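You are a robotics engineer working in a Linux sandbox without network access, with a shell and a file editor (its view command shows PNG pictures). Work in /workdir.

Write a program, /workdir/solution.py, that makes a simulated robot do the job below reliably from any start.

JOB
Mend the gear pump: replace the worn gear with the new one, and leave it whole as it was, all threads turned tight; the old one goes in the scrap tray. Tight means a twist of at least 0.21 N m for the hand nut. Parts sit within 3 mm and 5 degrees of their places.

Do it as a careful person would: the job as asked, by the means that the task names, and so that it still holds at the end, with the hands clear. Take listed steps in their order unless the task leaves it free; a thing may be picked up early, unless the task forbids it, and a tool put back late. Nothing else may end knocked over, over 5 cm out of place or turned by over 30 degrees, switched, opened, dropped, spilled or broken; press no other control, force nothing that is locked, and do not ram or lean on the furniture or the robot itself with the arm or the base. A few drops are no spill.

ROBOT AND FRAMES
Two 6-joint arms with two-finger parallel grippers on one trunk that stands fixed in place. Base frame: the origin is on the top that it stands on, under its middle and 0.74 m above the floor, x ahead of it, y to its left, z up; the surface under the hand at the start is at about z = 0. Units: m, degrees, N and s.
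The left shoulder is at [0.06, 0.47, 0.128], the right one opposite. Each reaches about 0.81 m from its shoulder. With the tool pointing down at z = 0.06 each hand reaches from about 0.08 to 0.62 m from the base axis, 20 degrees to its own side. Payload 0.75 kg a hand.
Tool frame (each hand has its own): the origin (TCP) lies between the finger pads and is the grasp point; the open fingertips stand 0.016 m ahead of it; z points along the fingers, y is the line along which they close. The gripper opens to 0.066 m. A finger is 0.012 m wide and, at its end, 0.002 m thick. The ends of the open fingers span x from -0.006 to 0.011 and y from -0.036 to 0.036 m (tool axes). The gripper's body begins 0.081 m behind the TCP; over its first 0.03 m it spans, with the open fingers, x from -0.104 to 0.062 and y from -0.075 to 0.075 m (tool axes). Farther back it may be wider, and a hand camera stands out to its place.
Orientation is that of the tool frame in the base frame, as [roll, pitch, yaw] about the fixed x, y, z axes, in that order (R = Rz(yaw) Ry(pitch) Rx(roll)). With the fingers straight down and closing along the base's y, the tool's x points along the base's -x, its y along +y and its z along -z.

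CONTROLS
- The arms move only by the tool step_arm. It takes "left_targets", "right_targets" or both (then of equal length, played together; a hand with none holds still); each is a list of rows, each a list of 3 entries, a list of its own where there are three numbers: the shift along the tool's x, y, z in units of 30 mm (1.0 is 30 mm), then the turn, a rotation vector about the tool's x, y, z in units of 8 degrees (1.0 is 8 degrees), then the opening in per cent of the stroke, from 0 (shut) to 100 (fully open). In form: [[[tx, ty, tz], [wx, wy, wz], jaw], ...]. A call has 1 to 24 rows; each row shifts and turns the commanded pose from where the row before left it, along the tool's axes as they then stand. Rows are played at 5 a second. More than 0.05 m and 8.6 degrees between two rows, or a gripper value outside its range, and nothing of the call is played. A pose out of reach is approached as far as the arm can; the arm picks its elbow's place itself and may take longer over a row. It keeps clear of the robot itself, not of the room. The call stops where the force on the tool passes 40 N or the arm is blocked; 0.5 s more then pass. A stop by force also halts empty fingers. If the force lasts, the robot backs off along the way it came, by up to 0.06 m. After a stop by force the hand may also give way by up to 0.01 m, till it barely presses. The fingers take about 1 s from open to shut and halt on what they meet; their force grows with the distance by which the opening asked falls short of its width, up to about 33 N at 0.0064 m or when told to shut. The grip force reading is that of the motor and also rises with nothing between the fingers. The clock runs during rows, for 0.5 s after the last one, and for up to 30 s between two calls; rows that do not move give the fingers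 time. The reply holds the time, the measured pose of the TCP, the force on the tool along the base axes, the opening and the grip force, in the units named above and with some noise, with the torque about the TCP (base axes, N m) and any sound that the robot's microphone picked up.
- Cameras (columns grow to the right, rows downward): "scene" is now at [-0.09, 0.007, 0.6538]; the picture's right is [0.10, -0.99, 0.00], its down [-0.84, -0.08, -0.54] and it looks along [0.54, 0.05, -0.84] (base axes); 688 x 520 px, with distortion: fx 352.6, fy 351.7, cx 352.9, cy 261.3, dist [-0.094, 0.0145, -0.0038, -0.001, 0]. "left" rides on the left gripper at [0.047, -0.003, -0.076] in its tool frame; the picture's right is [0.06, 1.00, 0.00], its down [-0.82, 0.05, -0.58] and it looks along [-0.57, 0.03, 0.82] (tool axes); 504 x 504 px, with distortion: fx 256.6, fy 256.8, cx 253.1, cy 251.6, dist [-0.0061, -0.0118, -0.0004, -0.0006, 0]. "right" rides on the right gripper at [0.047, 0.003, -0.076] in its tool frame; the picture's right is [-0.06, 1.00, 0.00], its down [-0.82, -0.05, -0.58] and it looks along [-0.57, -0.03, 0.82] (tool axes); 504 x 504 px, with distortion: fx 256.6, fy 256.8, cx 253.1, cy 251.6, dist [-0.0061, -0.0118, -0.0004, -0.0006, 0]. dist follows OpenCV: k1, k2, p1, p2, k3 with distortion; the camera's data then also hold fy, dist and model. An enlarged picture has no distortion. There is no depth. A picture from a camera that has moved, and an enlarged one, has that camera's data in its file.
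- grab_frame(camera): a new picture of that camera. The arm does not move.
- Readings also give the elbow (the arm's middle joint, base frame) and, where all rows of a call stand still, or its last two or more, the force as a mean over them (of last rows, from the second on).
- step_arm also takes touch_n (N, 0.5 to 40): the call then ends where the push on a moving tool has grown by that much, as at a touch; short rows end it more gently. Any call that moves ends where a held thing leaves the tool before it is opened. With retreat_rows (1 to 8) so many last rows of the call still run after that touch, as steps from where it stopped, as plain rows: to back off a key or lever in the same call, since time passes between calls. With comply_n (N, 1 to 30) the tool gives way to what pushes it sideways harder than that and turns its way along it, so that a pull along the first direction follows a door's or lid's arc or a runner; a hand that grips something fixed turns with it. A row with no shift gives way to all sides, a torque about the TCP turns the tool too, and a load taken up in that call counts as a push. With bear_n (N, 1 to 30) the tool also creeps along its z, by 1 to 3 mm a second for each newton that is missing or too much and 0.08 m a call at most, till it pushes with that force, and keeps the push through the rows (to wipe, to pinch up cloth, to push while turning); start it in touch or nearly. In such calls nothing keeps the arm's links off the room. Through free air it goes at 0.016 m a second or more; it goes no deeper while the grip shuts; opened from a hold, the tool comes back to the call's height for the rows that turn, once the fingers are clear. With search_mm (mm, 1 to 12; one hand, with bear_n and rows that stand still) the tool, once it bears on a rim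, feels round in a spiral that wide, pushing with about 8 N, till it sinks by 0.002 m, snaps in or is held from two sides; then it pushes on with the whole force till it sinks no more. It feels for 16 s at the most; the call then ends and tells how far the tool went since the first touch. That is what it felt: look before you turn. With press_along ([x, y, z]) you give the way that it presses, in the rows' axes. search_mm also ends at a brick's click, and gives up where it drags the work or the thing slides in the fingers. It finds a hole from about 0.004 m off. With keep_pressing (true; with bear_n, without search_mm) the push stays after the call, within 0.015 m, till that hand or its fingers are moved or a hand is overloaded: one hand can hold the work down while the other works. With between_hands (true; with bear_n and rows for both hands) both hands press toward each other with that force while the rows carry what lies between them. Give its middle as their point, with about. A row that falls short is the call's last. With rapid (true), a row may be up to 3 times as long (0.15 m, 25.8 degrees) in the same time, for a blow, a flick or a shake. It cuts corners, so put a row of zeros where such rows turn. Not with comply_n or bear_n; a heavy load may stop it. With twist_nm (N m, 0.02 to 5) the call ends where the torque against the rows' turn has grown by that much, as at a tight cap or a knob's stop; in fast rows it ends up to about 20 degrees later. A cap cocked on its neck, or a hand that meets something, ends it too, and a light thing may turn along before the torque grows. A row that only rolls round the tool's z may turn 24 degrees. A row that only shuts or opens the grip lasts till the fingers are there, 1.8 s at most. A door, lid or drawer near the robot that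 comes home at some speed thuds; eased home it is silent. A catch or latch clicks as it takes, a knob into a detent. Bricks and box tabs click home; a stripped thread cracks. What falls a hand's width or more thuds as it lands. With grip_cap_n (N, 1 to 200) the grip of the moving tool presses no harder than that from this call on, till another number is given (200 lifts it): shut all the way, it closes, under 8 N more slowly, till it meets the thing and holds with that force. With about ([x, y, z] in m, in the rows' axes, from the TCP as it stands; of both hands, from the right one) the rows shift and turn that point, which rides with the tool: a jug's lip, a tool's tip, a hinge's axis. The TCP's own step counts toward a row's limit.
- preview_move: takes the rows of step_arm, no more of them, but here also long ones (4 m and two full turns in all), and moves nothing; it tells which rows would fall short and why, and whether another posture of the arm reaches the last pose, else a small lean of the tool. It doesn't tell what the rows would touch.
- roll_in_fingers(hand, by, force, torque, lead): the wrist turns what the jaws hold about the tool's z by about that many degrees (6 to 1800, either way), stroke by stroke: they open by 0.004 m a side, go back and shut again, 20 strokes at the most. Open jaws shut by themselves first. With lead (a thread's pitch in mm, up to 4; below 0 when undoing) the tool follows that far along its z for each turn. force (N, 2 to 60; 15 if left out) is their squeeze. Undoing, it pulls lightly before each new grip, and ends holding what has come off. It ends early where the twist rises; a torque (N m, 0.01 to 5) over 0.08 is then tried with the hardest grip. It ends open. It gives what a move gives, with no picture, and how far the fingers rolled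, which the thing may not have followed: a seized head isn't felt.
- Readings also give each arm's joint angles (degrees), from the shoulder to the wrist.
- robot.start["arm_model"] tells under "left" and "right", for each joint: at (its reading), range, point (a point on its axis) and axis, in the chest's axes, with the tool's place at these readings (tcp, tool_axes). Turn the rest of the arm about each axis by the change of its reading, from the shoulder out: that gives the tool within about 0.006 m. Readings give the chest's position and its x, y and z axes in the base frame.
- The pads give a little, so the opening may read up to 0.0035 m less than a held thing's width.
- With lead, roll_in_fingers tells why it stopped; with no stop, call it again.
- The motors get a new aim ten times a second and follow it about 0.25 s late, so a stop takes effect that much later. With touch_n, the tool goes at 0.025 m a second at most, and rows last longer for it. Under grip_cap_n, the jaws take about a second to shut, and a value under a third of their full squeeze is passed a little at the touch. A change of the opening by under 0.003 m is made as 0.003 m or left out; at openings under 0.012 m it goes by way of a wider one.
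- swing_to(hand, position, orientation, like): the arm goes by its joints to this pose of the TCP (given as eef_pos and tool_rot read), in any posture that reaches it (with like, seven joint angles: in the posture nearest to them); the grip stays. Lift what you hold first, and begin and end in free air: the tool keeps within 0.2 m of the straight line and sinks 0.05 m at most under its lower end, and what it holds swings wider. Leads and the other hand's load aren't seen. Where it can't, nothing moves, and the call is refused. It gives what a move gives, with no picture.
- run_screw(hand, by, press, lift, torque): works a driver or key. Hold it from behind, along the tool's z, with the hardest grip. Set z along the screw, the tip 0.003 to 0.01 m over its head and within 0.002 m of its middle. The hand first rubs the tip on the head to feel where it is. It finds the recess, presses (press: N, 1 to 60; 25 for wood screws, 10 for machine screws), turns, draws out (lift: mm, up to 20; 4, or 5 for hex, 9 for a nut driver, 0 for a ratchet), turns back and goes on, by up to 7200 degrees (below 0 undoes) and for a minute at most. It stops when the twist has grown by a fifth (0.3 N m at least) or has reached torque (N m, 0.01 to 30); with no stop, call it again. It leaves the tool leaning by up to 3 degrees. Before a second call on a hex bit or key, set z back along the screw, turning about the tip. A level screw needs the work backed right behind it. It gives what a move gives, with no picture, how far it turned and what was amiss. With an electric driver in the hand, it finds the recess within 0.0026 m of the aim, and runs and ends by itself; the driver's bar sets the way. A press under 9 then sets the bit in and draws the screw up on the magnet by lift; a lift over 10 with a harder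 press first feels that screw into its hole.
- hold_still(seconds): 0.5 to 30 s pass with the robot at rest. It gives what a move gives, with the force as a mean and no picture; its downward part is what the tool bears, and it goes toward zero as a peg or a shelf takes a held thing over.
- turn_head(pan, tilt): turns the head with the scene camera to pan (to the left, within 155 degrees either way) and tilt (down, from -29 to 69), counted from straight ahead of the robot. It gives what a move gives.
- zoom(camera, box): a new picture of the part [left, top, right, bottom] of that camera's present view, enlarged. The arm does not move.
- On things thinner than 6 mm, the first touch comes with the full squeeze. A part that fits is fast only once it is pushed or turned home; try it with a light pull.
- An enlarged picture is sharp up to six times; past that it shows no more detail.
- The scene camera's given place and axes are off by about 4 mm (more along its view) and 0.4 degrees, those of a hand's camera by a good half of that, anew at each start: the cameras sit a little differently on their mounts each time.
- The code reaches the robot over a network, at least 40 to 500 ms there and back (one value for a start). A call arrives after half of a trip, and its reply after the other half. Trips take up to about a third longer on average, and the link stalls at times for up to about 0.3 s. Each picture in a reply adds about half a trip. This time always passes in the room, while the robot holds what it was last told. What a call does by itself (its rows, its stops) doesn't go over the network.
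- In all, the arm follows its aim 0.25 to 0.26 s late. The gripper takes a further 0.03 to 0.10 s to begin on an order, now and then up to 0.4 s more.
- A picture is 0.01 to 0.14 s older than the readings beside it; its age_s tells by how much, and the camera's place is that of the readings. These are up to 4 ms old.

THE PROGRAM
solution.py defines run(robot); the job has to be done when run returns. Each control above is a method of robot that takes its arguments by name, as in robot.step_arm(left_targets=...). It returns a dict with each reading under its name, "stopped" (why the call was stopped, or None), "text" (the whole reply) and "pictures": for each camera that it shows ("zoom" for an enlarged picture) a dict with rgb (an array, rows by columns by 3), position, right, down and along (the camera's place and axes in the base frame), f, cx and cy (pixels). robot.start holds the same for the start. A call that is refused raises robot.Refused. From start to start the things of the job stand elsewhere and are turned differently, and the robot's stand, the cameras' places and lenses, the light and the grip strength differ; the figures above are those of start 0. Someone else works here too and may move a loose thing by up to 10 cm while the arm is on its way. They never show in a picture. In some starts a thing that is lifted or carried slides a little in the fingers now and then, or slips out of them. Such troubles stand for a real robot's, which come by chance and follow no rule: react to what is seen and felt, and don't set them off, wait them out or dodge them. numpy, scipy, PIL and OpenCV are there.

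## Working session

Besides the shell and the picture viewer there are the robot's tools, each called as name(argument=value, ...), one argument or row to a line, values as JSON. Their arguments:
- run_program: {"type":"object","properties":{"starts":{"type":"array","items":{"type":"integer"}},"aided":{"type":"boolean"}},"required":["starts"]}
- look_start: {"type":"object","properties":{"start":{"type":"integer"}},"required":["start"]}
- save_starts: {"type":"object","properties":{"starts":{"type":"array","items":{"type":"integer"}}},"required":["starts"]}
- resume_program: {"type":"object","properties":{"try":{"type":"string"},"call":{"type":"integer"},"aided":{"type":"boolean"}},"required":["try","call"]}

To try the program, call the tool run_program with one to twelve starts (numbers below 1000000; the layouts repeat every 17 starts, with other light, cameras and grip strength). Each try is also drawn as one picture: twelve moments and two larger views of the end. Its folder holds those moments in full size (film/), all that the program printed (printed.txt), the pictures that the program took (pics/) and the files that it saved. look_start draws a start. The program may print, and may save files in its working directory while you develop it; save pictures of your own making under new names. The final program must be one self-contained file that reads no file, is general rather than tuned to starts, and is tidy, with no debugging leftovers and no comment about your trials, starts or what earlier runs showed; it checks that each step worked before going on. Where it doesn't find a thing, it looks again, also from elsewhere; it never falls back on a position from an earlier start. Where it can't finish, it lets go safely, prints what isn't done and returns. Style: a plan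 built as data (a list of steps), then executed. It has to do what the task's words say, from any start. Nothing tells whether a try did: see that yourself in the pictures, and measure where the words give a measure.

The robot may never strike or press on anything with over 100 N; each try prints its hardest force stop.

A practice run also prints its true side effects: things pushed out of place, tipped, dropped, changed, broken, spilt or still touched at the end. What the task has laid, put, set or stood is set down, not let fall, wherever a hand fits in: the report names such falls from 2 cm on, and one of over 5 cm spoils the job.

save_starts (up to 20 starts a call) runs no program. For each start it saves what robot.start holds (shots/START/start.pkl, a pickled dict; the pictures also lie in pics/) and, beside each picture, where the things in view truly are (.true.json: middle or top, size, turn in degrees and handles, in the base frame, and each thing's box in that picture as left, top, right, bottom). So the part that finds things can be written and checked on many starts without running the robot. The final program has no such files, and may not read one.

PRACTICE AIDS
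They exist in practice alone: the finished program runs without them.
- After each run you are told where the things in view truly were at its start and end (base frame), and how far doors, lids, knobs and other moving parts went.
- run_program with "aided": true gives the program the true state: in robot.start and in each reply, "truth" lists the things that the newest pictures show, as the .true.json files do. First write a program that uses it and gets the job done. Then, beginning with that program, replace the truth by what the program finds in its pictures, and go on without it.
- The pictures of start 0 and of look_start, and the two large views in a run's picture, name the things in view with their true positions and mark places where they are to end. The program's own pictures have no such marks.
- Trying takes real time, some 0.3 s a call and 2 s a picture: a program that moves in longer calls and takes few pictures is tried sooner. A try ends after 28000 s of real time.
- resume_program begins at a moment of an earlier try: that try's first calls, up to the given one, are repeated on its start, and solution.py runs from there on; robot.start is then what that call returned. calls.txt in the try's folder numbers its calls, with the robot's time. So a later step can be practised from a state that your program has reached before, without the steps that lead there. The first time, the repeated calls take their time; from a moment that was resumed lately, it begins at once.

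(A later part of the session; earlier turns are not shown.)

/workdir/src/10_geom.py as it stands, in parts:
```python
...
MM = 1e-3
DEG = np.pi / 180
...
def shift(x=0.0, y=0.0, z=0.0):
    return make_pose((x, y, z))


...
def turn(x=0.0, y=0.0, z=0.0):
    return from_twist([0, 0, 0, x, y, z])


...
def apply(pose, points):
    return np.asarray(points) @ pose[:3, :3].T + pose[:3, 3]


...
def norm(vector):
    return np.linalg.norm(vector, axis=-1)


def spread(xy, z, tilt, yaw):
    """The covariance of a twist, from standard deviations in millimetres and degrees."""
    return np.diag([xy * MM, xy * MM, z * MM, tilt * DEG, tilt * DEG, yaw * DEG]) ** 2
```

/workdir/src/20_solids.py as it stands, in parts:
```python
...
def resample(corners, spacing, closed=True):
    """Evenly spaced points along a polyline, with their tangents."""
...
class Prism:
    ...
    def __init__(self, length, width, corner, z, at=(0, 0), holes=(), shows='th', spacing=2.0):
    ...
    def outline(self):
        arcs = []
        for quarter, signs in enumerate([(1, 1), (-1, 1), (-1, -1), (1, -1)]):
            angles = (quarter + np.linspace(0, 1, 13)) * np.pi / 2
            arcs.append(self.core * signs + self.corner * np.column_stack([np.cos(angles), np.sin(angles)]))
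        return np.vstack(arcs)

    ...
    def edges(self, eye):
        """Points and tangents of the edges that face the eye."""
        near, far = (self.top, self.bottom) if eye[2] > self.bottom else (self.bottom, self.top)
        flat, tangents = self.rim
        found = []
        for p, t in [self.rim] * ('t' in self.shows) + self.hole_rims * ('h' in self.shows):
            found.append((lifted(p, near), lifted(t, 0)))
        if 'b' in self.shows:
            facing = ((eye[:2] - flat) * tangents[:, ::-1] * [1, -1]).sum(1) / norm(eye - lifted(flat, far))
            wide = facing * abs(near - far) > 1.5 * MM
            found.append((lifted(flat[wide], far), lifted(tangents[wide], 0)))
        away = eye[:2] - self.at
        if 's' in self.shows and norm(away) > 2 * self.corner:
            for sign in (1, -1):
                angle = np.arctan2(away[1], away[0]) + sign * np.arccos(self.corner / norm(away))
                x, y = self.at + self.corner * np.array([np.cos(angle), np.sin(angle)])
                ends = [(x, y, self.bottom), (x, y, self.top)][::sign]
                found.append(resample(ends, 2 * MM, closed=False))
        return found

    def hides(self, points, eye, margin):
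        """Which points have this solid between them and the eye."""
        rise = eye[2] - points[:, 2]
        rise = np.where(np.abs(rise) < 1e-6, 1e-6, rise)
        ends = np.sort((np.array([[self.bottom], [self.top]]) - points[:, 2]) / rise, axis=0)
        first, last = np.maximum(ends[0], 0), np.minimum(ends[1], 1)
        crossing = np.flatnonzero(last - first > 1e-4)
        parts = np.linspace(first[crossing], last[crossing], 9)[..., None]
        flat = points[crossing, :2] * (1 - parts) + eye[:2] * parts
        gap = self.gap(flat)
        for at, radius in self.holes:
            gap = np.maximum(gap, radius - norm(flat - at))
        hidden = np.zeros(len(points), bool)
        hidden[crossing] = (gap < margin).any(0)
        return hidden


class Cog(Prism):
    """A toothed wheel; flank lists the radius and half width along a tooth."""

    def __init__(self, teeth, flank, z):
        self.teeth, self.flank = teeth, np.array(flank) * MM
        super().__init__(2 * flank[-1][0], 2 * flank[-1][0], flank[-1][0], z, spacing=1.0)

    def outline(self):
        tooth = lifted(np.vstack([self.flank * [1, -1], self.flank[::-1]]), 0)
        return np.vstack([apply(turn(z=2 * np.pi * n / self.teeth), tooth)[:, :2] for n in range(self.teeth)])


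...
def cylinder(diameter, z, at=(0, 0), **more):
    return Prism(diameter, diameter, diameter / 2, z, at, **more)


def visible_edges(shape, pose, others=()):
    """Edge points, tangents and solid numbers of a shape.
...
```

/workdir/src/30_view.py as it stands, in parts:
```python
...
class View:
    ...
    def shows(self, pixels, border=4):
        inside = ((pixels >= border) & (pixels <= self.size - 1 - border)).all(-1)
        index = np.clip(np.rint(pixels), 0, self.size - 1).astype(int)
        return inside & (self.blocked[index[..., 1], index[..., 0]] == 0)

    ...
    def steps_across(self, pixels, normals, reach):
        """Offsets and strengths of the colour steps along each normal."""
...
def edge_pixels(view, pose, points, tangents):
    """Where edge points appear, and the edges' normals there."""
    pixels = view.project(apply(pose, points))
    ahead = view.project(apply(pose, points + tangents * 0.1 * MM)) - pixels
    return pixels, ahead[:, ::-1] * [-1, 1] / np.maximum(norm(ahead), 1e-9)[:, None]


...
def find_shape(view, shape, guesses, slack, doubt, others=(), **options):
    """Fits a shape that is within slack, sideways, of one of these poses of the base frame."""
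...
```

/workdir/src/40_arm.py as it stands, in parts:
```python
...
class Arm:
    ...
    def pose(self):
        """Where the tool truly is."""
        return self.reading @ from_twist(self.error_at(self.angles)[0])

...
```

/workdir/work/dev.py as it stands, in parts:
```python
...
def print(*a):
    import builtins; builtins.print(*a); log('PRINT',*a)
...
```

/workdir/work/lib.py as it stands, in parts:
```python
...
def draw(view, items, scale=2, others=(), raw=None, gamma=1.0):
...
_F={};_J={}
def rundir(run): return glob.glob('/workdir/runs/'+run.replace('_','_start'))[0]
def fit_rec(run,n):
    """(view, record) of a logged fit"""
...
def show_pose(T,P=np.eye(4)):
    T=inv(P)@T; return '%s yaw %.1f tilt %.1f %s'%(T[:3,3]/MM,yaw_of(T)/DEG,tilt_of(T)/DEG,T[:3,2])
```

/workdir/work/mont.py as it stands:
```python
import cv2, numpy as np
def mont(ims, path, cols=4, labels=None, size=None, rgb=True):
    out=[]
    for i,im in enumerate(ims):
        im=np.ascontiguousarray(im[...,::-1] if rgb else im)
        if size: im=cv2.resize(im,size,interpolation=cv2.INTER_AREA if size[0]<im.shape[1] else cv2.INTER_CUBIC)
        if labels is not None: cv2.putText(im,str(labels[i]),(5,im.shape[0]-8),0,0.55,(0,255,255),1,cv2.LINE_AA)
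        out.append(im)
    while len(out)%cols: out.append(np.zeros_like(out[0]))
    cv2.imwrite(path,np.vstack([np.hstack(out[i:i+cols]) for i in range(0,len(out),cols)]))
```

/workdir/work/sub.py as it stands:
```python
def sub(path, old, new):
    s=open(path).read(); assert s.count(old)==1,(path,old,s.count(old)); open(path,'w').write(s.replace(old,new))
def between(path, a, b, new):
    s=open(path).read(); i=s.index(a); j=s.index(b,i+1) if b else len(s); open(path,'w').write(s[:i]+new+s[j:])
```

View /workdir/work/a.png

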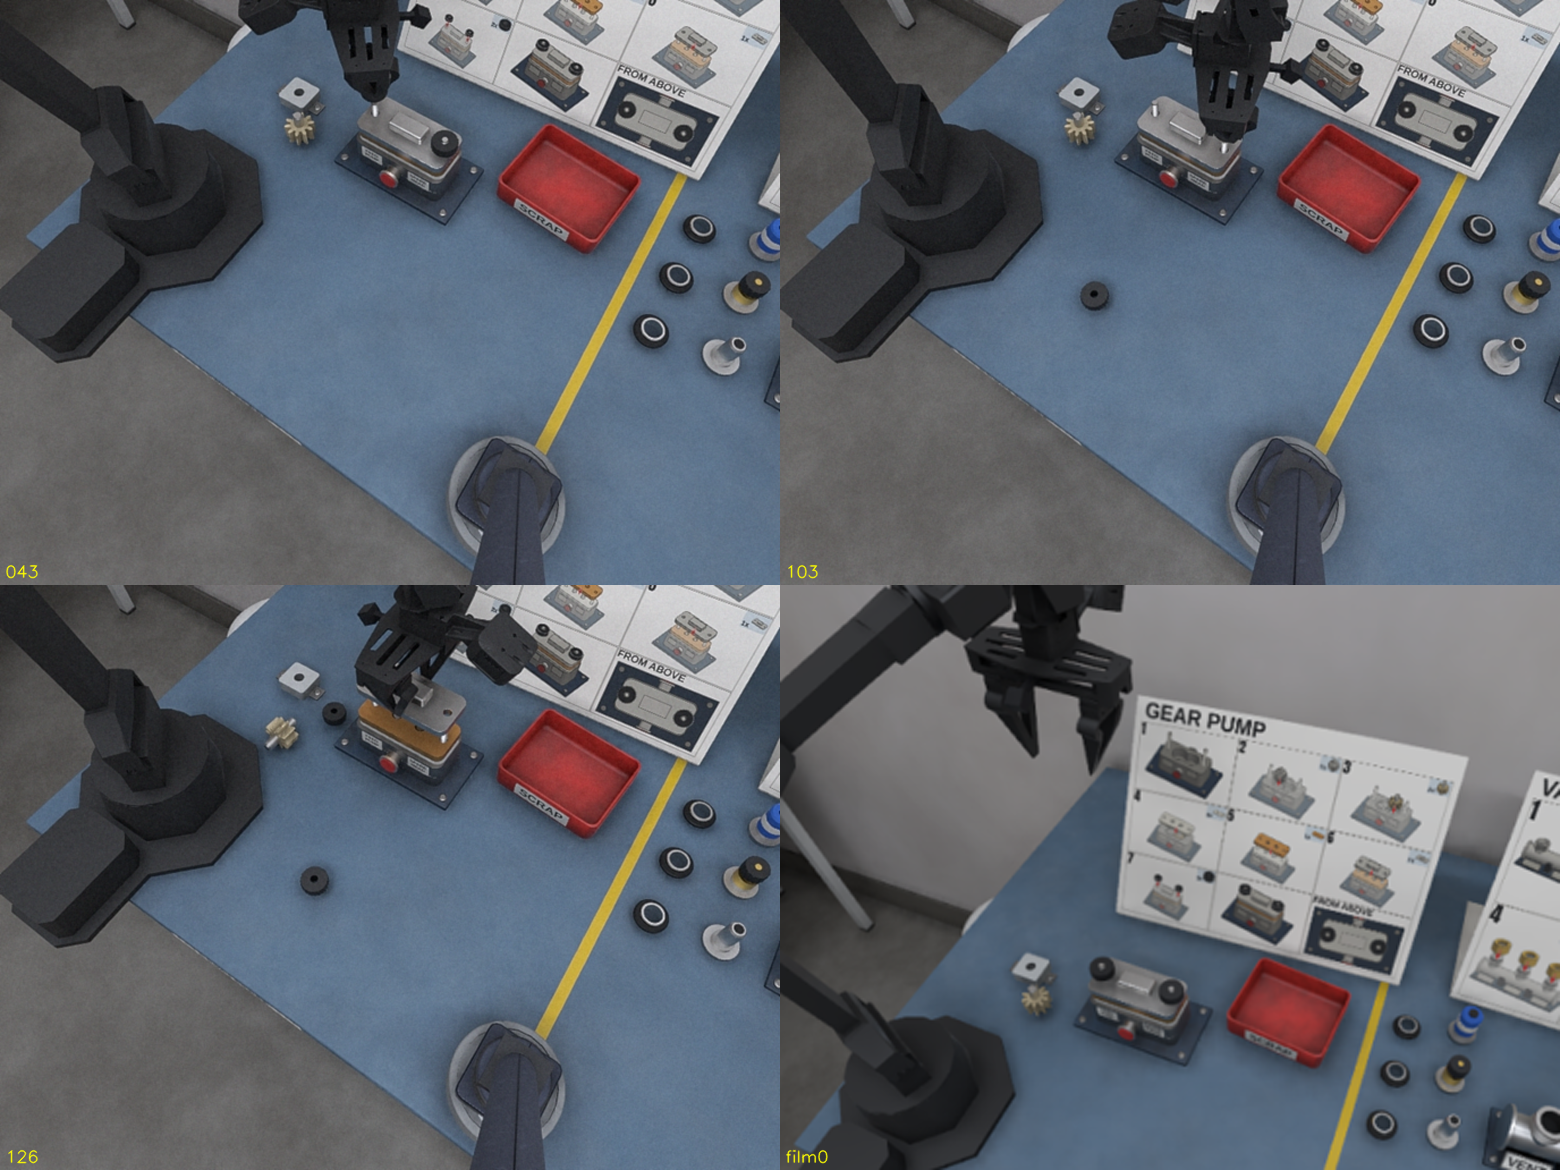

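```bash
cd /workdir
PYTHONPATH=work python3 - <<'EOF'
from sub import *
sub('src/20_solids.py','''    def __init__(self, teeth, flank, z):
        self.teeth, self.flank = teeth, np.array(flank) * MM
        super().__init__(2 * flank[-1][0], 2 * flank[-1][0], flank[-1][0], z, spacing=1.0)
''','''    def __init__(self, teeth, flank, z):
        self.teeth, self.flank = teeth, np.array(flank) * MM
        super().__init__(2 * flank[-1][0], 2 * flank[-1][0], flank[-1][0], z, shows='tb', spacing=1.0)
        self.tips = self.outline().reshape(teeth, -1, 2)[:, len(flank) - 1:len(flank) + 1].reshape(-1, 2)

    def sides(self, eye):
        return self.tips[self.tips @ eye[:2] > 0.1 * self.corner * norm(eye)]
''')
between('src/20_solids.py',"        away = eye[:2] - self.at\n","    def hides(self",'''        for x, y in self.sides(eye):
            found.append(resample([(x, y, self.bottom), (x, y, self.top)], 2.5 * MM, closed=False))
        return found

    def sides(self, eye):
        """Where its upright edges stand."""
        away = eye[:2] - self.at
        if 's' not in self.shows or norm(away) < 2 * self.corner:
            return []
        angles = np.arctan2(away[1], away[0]) + np.array([1, -1]) * np.arccos(self.corner / norm(away))
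        return self.at + self.corner * np.column_stack([np.cos(angles), np.sin(angles)])

''')
EOF
cat > work/t24.py <<'EOF'
import sys,time; sys.path.insert(0,'/workdir/work')
from lib import *
import lib
def gear(zb): return [Cog(10, [(10.75, 1.85), (13.6, 2.16), (15.8, 1.81), (17.7, 0.67)], (zb, 32.4)),
        cylinder(12, (32.4, 48.5), shows='ts'), cylinder(9, (48.5, 50)), cylinder(12,(1.5,zb),shows='bs'), cylinder(9,(0,1.5))]
ims=[]
for run,n,tilt,c in [('018_1',56,62,(-75,-121,21)),('018_1',57,62,(-75,-121,21)),('019_15',52,90,(137,73,18))]:
    v,f=fit_rec(run,n); C=apply(f['pump'],np.array(c)*MM)
    best=None
    for zb in (12,14,16,17.6):
        G=gear(zb); t0=time.time()
        gs=[shift(*C)@turn(z=a*DEG)@turn(y=tilt*DEG)@turn(z=p*DEG)@shift(z=-.025) for a in range(0,360,8) for p in (18,)]
        fit=find_shape(v,G,gs,.015,spread(8,8,6,10),glare=.7)
        P=v.pose@fit.pose
        print(run,n,zb,round(fit.support,2),fit.count,show_pose(P@shift(z=.025),f['pump']),round(time.time()-t0,1))
        if best is None or fit.support>best[0].support: best=(fit,G)
    ims.append(draw(v,[(best[1],best[0].pose)],1.5,gamma=.8))
mont(ims,'work/a.png',3,size=(660,660))
EOF
python3 work/t24.py
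```

```text
018_1 56 12 0.38 102 [ -80.14 -118.83   14.08] yaw 52.7 tilt 60.1 [0.86 0.13 0.5 ] 0.5
018_1 56 14 0.38 99 [ -80.26 -118.73   13.53] yaw 52.8 tilt 60.0 [0.86 0.13 0.5 ] 0.4
018_1 56 16 0.43 117 [ -79.81 -119.68   23.03] yaw 41.9 tilt 62.4 [0.88 0.12 0.46] 0.4
018_1 56 17.6 0.38 97 [ -79.49 -119.87   25.51] yaw 42.3 tilt 62.0 [0.88 0.11 0.47] 0.4
018_1 57 12 0.36 104 [ -82.32 -119.81   13.68] yaw 42.7 tilt 62.6 [0.88 0.14 0.46] 0.4
018_1 57 14 0.34 94 [ -80.86 -119.6    19.97] yaw 41.9 tilt 61.1 [0.87 0.12 0.48] 0.5
018_1 57 16 0.38 103 [ -80.24 -119.64   23.94] yaw 42.3 tilt 62.4 [0.88 0.11 0.46] 0.5
018_1 57 17.6 0.34 86 [ -79.22 -119.72   28.57] yaw 42.2 tilt 61.2 [0.87 0.1  0.48] 0.4
019_15 52 12 0.34 110 [125.2   75.11  19.  ] yaw 78.7 tilt 89.7 [ 0.98 -0.18  0.  ] 0.5
019_15 52 14 0.27 85 [125.53  78.52  20.38] yaw 79.1 tilt 90.1 [ 0.98 -0.2  -0.  ] 0.7
019_15 52 16 0.33 102 [125.34  77.99  20.89] yaw 82.4 tilt 90.9 [ 0.98 -0.19 -0.02] 0.5
019_15 52 17.6 0.3 91 [125.45  78.21  21.45] yaw 81.0 tilt 90.5 [ 0.98 -0.19 -0.01] 0.5
```

View /workdir/work/a.png

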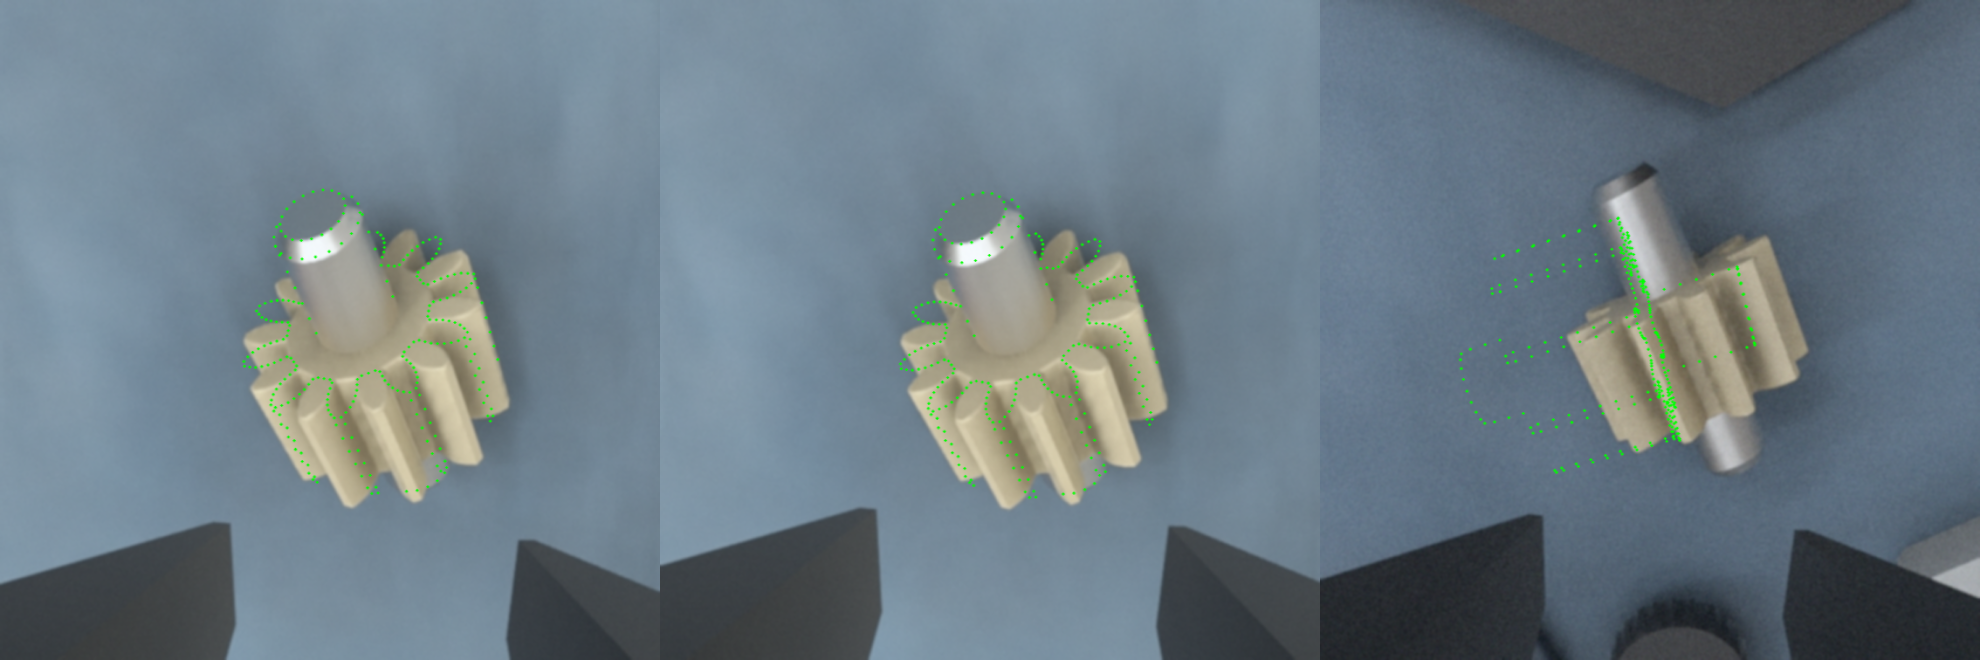

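```bash
cd /workdir && cat > work/t24.py <<'EOF'
import sys,time; sys.path.insert(0,'/workdir/work')
from lib import *
import lib
def gear(zb): return [Cog(10, [(10.75, 1.85), (13.6, 2.16), (15.8, 1.81), (17.7, 0.67)], (zb, 32.4)),
        cylinder(12, (32.4, 48.5), shows='ts'), cylinder(9, (48.5, 50)), cylinder(12,(1.5,zb),shows='bs'), cylinder(9,(0,1.5))]
ims=[]
for run,n,tilt,c,az in [('018_1',56,62,(-75,-121,21),8),('018_1',57,62,(-75,-121,21),8),('019_15',52,90,(137,73,18),79)]:
    v,f=fit_rec(run,n); C=apply(f['pump'],np.array(c)*MM)
    best=None
    for zb in (8,9,10,11,12,13,14):
        G=gear(zb); t0=time.time()
        fits=[find_shape(v,G,[shift(*C)@turn(z=(a+90)*DEG)@turn(y=tilt*DEG)@turn(z=p*DEG)@shift(z=-.025) for a in (az-5,az,az+5)],.012,spread(8,8,6,10),glare=.7) for p in range(0,36,6)]
        fit=max(fits,key=lambda f:f.support)
        P=v.pose@fit.pose
        print(run,n,zb,np.array([f.support for f in fits]),fit.count,show_pose(P@shift(z=.025),f['pump']),round(time.time()-t0,1))
        if best is None or fit.support>best[0].support: best=(fit,G)
    ims.append(draw(v,[(best[1],best[0].pose)],1.5,gamma=.8))
mont(ims,'work/a.png',3,size=(660,660))
EOF
python3 work/t24.py
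```

```text
018_1 56 8 [0.74 0.73 0.67 0.37 0.74 0.74] 225 [ -79.16 -120.05   27.27] yaw 7.0 tilt 62.4 [0.88 0.12 0.46] 1.7
018_1 56 9 [0.74 0.73 0.68 0.37 0.73 0.73] 225 [ -79.17 -120.04   27.24] yaw 7.1 tilt 62.4 [0.88 0.12 0.46] 2.1
018_1 56 10 [0.76 0.76 0.69 0.36 0.68 0.75] 222 [ -79.15 -120.06   27.33] yaw 7.0 tilt 62.4 [0.88 0.12 0.46] 1.6
018_1 56 11 [0.77 0.77 0.69 0.37 0.68 0.76] 225 [ -79.16 -120.05   27.26] yaw 7.1 tilt 62.4 [0.88 0.12 0.46] 1.6
018_1 56 12 [0.78 0.79 0.7  0.38 0.72 0.79] 232 [ -79.17 -120.04   27.21] yaw 64.9 tilt 62.4 [0.88 0.12 0.46] 1.7
018_1 56 13 [0.79 0.8  0.79 0.39 0.8  0.79] 228 [ -79.17 -120.05   27.21] yaw 7.1 tilt 62.3 [0.88 0.12 0.46] 1.8
018_1 56 14 [0.81 0.81 0.81 0.37 0.82 0.82] 232 [ -79.14 -120.07   27.4 ] yaw 65.0 tilt 62.4 [0.88 0.12 0.46] 1.9
018_1 57 8 [0.74 0.74 0.67 0.35 0.75 0.74] 221 [ -79.6  -119.97   27.16] yaw 64.9 tilt 62.4 [0.88 0.12 0.46] 1.8
018_1 57 9 [0.74 0.75 0.69 0.35 0.74 0.75] 222 [ -79.6  -119.97   27.17] yaw 64.9 tilt 62.4 [0.88 0.12 0.46] 1.7
018_1 57 10 [0.77 0.77 0.69 0.37 0.69 0.77] 220 [ -79.61 -119.96   27.14] yaw 64.9 tilt 62.4 [0.88 0.12 0.46] 1.7
018_1 57 11 [0.64 0.77 0.7  0.36 0.7  0.7 ] 219 [ -79.6  -119.97   27.18] yaw 6.9 tilt 62.4 [0.88 0.12 0.46] 1.7
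018_1 57 12 [0.72 0.72 0.71 0.35 0.72 0.73] 214 [ -79.32 -120.07   26.73] yaw 64.3 tilt 61.4 [0.87 0.11 0.48] 1.7
018_1 57 13 [0.8  0.8  0.81 0.36 0.8  0.8 ] 223 [ -79.63 -119.95   27.  ] yaw 7.0 tilt 62.4 [0.88 0.12 0.46] 1.7
018_1 57 14 [0.81 0.82 0.81 0.39 0.82 0.82] 226 [ -79.58 -119.98   27.27] yaw 64.9 tilt 62.4 [0.88 0.12 0.46] 1.5
019_15 52 8 [0.45 0.43 0.5  0.56 0.62 0.48] 184 [136.91  71.08  13.81] yaw 177.5 tilt 89.9 [0.04 1.   0.  ] 1.5
019_15 52 9 [0.46 0.47 0.43 0.57 0.62 0.44] 186 [137.    71.12  13.99] yaw 177.6 tilt 89.9 [0.04 1.   0.  ] 1.5
019_15 52 10 [0.45 0.4  0.47 0.57 0.63 0.49] 183 [136.98  71.1   13.9 ] yaw 177.5 tilt 89.9 [0.04 1.   0.  ] 1.5
019_15 52 11 [0.46 0.41 0.44 0.57 0.64 0.43] 186 [137.1   71.16  14.22] yaw 177.5 tilt 89.8 [0.04 1.   0.  ] 2.0
019_15 52 12 [0.44 0.43 0.5  0.58 0.62 0.45] 181 [136.81  70.76  11.89] yaw 177.4 tilt 89.8 [0.03 1.   0.  ] 1.6
019_15 52 13 [0.48 0.43 0.5  0.63 0.69 0.55] 197 [137.36  71.52  16.11] yaw 177.4 tilt 89.8 [0.03 1.   0.  ] 1.6
019_15 52 14 [0.48 0.44 0.41 0.59 0.67 0.52] 194 [137.24  71.28  14.85] yaw 177.6 tilt 89.8 [0.03 1.   0.  ] 1.8
```

View /workdir/work/a.png

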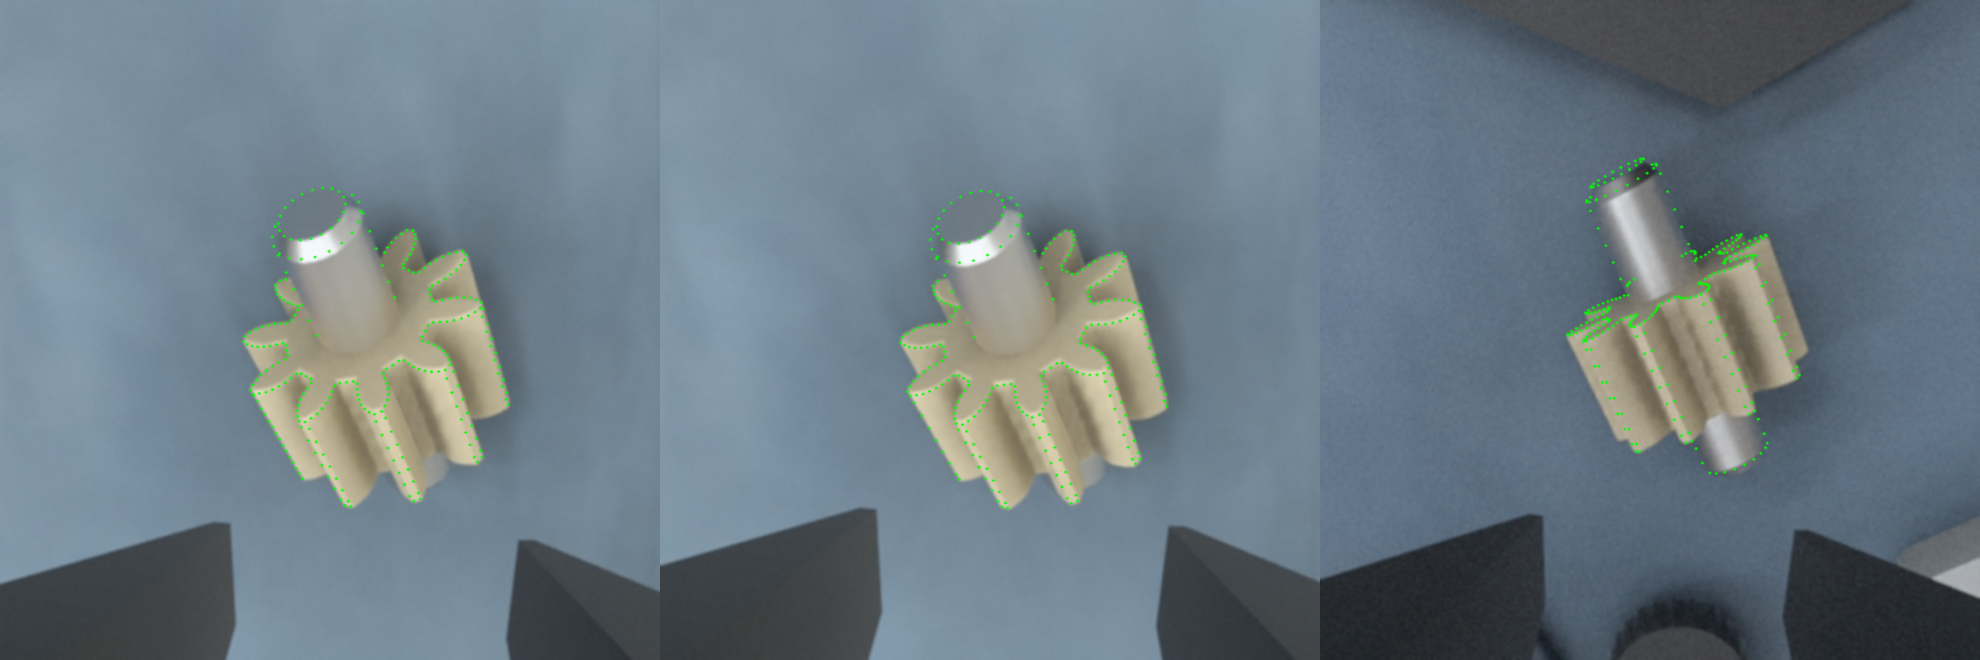

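```bash
cd /workdir && PYTHONPATH=work python3 - <<'EOF'
from sub import *
sub('src/20_solids.py','''        first, last = np.maximum(ends[0], 0), np.minimum(ends[1], 1)
''','''        beyond = (norm(points[:, :2] - self.at) + norm(self.core) + self.corner) / norm(points[:, :2] - eye[:2])
        first, last = np.maximum(ends[0], 0), np.minimum(ends[1], np.minimum(beyond, 1))
''')
sub('src/20_solids.py','''        return self.tips[self.tips @ eye[:2] > 0.1 * self.corner * norm(eye)]
''','''        return self.tips if norm(eye[:2]) > 0.6 * norm(eye) else []

    def hides(self, points, eye, margin):
        return super().hides(points, eye, margin - 1.5 * MM * (margin < 0))
''')
EOF
cat > work/t25.py <<'EOF'
import sys,time; sys.path.insert(0,'/workdir/work')
from lib import *
import lib
def gear(zb,d,zc,dt,top): return [Cog(10, [(10.75, 1.85), (13.6, 2.16), (15.8, 1.81), (17.7, 0.67)], (zb, 32.4)),
        cylinder(d, (32.4, zc), shows='ts'), cylinder(dt, (zc, top)), cylinder(d,(50-zc,zb),shows='bs'), cylinder(dt,(0,50-zc))]
def score(v,G,pose,others=()):
    p,t,o=visible_edges(G,pose,others); px,nn=edge_pixels(v,pose,p,t); m=v.shows(px)
    off,st=v.steps_across(px[m],nn[m],5)
    s=(st/(st+12)*np.exp(-.5*(off/1.0)**2)).max(1)
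    return np.array([s[o[m]==k].mean() if (o[m]==k).any() else 0 for k in range(len(G))])
D=[]
G0=gear(13.7,11,48,8.5,50)
for run,n,tilt,c,az in [('018_1',56,62,(-75,-121,21),8),('018_1',57,62,(-75,-121,21),8),('019_15',52,90,(137,73,18),83)]:
    v,f=fit_rec(run,n); C=apply(f['pump'],np.array(c)*MM)
    fits=[find_shape(v,G0,[shift(*C)@turn(z=(a+90)*DEG)@turn(y=tilt*DEG)@turn(z=p*DEG)@shift(z=-.025) for a in (az-5,az,az+5)],.012,spread(8,8,6,10),glare=.7) for p in range(0,36,6)]
    fit=max(fits,key=lambda f:f.support); D.append((v,fit.pose)); print(fit.support,show_pose(v.pose@fit.pose@shift(z=.025),f['pump']))
for run,n in [('018_1',53),('019_14',47),('018_10',47)]:
    v,f=fit_rec(run,n); D.append((v,f['pose']))
base=[13.7,11,48,8.5,50]
for k,vals in enumerate([(13,13.4,13.7,14,14.4),(10.5,11,11.5,12),(47,47.5,48,48.5),(7.5,8,8.5,9),(49.5,50,50.5)]):
    for x in vals:
        p=list(base); p[k]=x; G=gear(*p)
        print(k,x,*[score(v,G,P).round(2) for v,P in D[:5]])
mont([draw(v,[(G0,P)],1.5,gamma=.8) for v,P in D],'work/a.png',3,size=(600,600))
EOF
python3 work/t25.py
```

```text
0.7816455696202531 [ -79.16 -120.07   27.18] yaw 6.9 tilt 62.1 [0.88 0.12 0.47]
0.7924528301886793 [ -79.6  -119.98   27.09] yaw 6.8 tilt 62.1 [0.88 0.12 0.47]
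0.6430769230769231 [137.87  71.7   18.94] yaw 178.7 tilt 90.2 [ 0.03  1.   -0.  ]
0 13 [0.43 0.09 0.27 0.   0.  ] [0.43 0.09 0.26 0.   0.  ] [0.18 0.18 0.12 0.11 0.  ] [0.65 0.12 0.2  0.   0.  ] [0.52 0.05 0.1  0.   0.  ]
0 13.4 [0.47 0.09 0.27 0.   0.  ] [0.47 0.09 0.26 0.   0.  ] [0.21 0.18 0.12 0.11 0.  ] [0.65 0.12 0.2  0.   0.  ] [0.51 0.05 0.1  0.   0.  ]
0 13.7 [0.47 0.09 0.27 0.   0.  ] [0.47 0.09 0.26 0.   0.  ] [0.22 0.18 0.12 0.11 0.  ] [0.64 0.12 0.2  0.   0.  ] [0.51 0.05 0.1  0.   0.  ]
0 14 [0.45 0.09 0.27 0.   0.  ] [0.45 0.09 0.26 0.   0.  ] [0.19 0.18 0.12 0.11 0.  ] [0.64 0.12 0.2  0.   0.  ] [0.51 0.05 0.1  0.   0.  ]
0 14.4 [0.43 0.09 0.27 0.   0.  ] [0.43 0.09 0.26 0.   0.  ] [0.18 0.18 0.12 0.11 0.  ] [0.63 0.12 0.2  0.   0.  ] [0.51 0.05 0.1  0.   0.  ]
1 10.5 [0.47 0.07 0.27 0.   0.  ] [0.47 0.09 0.26 0.   0.  ] [0.22 0.17 0.12 0.23 0.  ] [0.64 0.11 0.2  0.   0.  ] [0.51 0.06 0.1  0.   0.  ]
1 11 [0.47 0.09 0.27 0.   0.  ] [0.47 0.09 0.26 0.   0.  ] [0.22 0.18 0.12 0.11 0.  ] [0.64 0.12 0.2  0.   0.  ] [0.51 0.05 0.1  0.   0.  ]
1 11.5 [0.47 0.29 0.27 0.   0.  ] [0.47 0.27 0.26 0.   0.  ] [0.22 0.16 0.12 0.08 0.  ] [0.65 0.29 0.2  0.   0.  ] [0.51 0.12 0.1  0.   0.  ]
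1 12 [0.47 0.4  0.27 0.   0.  ] [0.47 0.39 0.26 0.   0.  ] [0.23 0.13 0.12 0.12 0.  ] [0.64 0.44 0.2  0.   0.  ] [0.51 0.33 0.1  0.   0.  ]
2 47 [0.47 0.1  0.27 0.   0.  ] [0.47 0.11 0.26 0.   0.  ] [0.22 0.15 0.12 0.13 0.  ] [0.64 0.15 0.2  0.   0.  ] [0.51 0.08 0.1  0.   0.  ]
2 47.5 [0.47 0.24 0.27 0.   0.  ] [0.47 0.23 0.26 0.   0.  ] [0.22 0.19 0.12 0.38 0.  ] [0.64 0.11 0.2  0.   0.  ] [0.51 0.06 0.1  0.   0.  ]
2 48 [0.47 0.09 0.27 0.   0.  ] [0.47 0.09 0.26 0.   0.  ] [0.22 0.18 0.12 0.11 0.  ] [0.64 0.12 0.2  0.   0.  ] [0.51 0.05 0.1  0.   0.  ]
2 48.5 [0.47 0.05 0.27 0.   0.  ] [0.47 0.05 0.26 0.   0.  ] [0.22 0.13 0.12 0.14 0.  ] [0.64 0.13 0.2  0.   0.  ] [0.51 0.05 0.1  0.   0.  ]
3 7.5 [0.47 0.08 0.01 0.   0.  ] [0.47 0.08 0.01 0.   0.  ] [0.22 0.18 0.13 0.11 0.  ] [0.64 0.12 0.   0.   0.  ] [0.51 0.05 0.   0.   0.  ]
3 8 [0.47 0.09 0.07 0.   0.  ] [0.47 0.09 0.07 0.   0.  ] [0.22 0.18 0.13 0.11 0.  ] [0.64 0.12 0.01 0.   0.  ] [0.51 0.05 0.   0.   0.  ]
3 8.5 [0.47 0.09 0.27 0.   0.  ] [0.47 0.09 0.26 0.   0.  ] [0.22 0.18 0.12 0.11 0.  ] [0.64 0.12 0.2  0.   0.  ] [0.51 0.05 0.1  0.   0.  ]
3 9 [0.47 0.09 0.36 0.   0.  ] [0.47 0.09 0.32 0.   0.  ] [0.22 0.18 0.13 0.11 0.  ] [0.64 0.1  0.68 0.   0.  ] [0.51 0.05 0.72 0.   0.  ]
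4 49.5 [0.47 0.09 0.12 0.   0.  ] [0.47 0.09 0.14 0.   0.  ] [0.22 0.18 0.22 0.11 0.  ] [0.64 0.12 0.2  0.   0.  ] [0.51 0.05 0.15 0.   0.  ]
4 50 [0.47 0.09 0.27 0.   0.  ] [0.47 0.09 0.26 0.   0.  ] [0.22 0.18 0.12 0.11 0.  ] [0.64 0.12 0.2  0.   0.  ] [0.51 0.05 0.1  0.   0.  ]
4 50.5 [0.47 0.09 0.02 0.   0.  ] [0.47 0.09 0.01 0.   0.  ] [0.22 0.18 0.05 0.11 0.  ] [0.64 0.1  0.32 0.   0.  ] [0.51 0.05 0.23 0.   0.  ]
```

View /workdir/work/a.png

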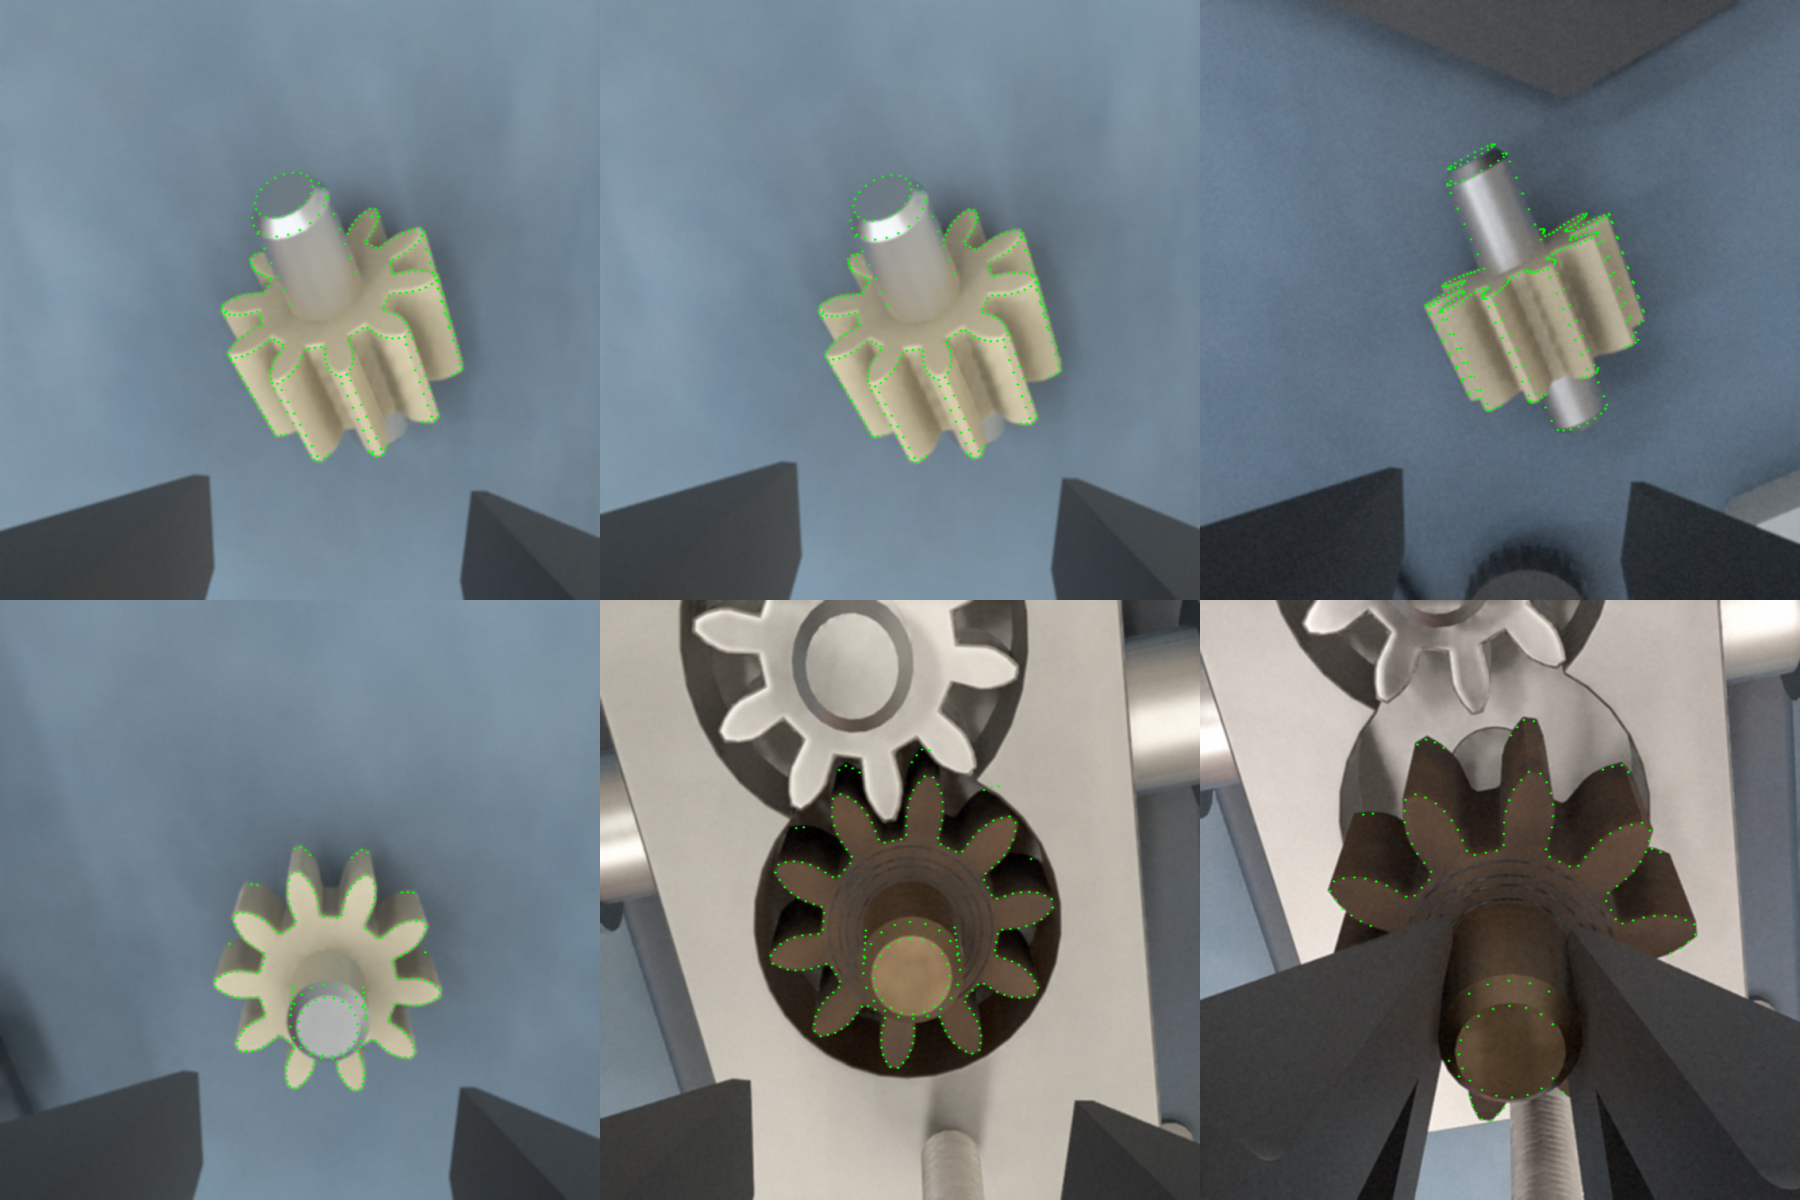

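```bash
cd /workdir && PYTHONPATH=work python3 - <<'EOF'
from sub import *
between('src/25_parts.py','GEAR = [','TRAY =','''GEAR = [Cog(10, [(10.75, 1.85), (13.6, 2.16), (15.8, 1.81), (17.7, 0.67)], (13.6, 32.4)),
        cylinder(12, (32.4, 48.3), shows='ts'), cylinder(9, (48.3, 50)),
        cylinder(12, (1.7, 13.6), shows='bs'), cylinder(9, (0, 1.7))]
''')
EOF
cat > work/t26.py <<'EOF'
import sys,time; sys.path.insert(0,'/workdir/work')
from lib import *
import lib
def score(v,G,pose,others=()):
    p,t,o=visible_edges(G,pose,others); px,nn=edge_pixels(v,pose,p,t); m=v.shows(px)
    off,st=v.steps_across(px[m],nn[m],5)
    s=(st/(st+12)*np.exp(-.5*(off/1.5)**2)).max(1)
    return s.mean() if len(s) else 0
D=[]
for run in ['019_13','019_15','019_14','018_12','018_9']:
    fit_rec(run,1)
    for n,f in lib._F[rundir(run)].items():
        if f['name']=='NUT':
            v,f=fit_rec(run,n); D.append((v,f['pose'],run,n))
print(len(D))
for d in (28,28.6,29.2,30):
  print(d,[ (zb,round(np.mean([score(v,[cylinder(d,(zb,17.2),shows='b',spacing=1.2)],P) for v,P,_,_ in D[::2]]),3)) for zb in (3,4,5,6,7,8,9)])
EOF
python3 work/t26.py; ls runs/009_start3 runs/009_start3/pics | head -60 | tr '\n' ' '
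```

```text
122
28 [(3, np.float64(0.253)), (4, np.float64(0.252)), (5, np.float64(0.202)), (6, np.float64(0.153)), (7, np.float64(0.125)), (8, np.float64(0.105)), (9, np.float64(0.085))]
28.6 [(3, np.float64(0.22)), (4, np.float64(0.247)), (5, np.float64(0.251)), (6, np.float64(0.207)), (7, np.float64(0.149)), (8, np.float64(0.126)), (9, np.float64(0.096))]
29.2 [(3, np.float64(0.164)), (4, np.float64(0.221)), (5, np.float64(0.258)), (6, np.float64(0.246)), (7, np.float64(0.223)), (8, np.float64(0.161)), (9, np.float64(0.125))]
30 [(3, np.float64(0.109)), (4, np.float64(0.116)), (5, np.float64(0.161)), (6, np.float64(0.258)), (7, np.float64(0.248)), (8, np.float64(0.221)), (9, np.float64(0.177))]
runs/009_start3: calls.txt film film.png log.pkl pics printed.txt solution.py  runs/009_start3/pics: 000_left.json 000_left.png 000_right.json 000_right.png 000_scene.json 000_scene.png 003_zoom.json 003_zoom.png 004_left.json 004_left.png 005_zoom.json 005_zoom.png 008_zoom.json 008_zoom.png 011_zoom.json 011_zoom.png 074_zoom.json 074_zoom.png 119_zoom.json 119_zoom.png 123_zoom.json 123_zoom.png 125_zoom.json 125_zoom.png 317_zoom.json 317_zoom.png 359_zoom.json 359_zoom.png 363_zoom.json 363_zoom.png 366_zoom.json 366_zoom.png 389_zoom.json 389_zoom.png 415_zoom.json 415_zoom.png 441_zoom.json 441_zoom.png 442_zoom.json 442_zoom.png 446_zoom.json 446_zoom.png 492_zoom.json 492_zoom.png 495_zoom.json 495_zoom.png 497_zoom.json 497_zoom.png 500_zoom.json 500_zoom.png 
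```

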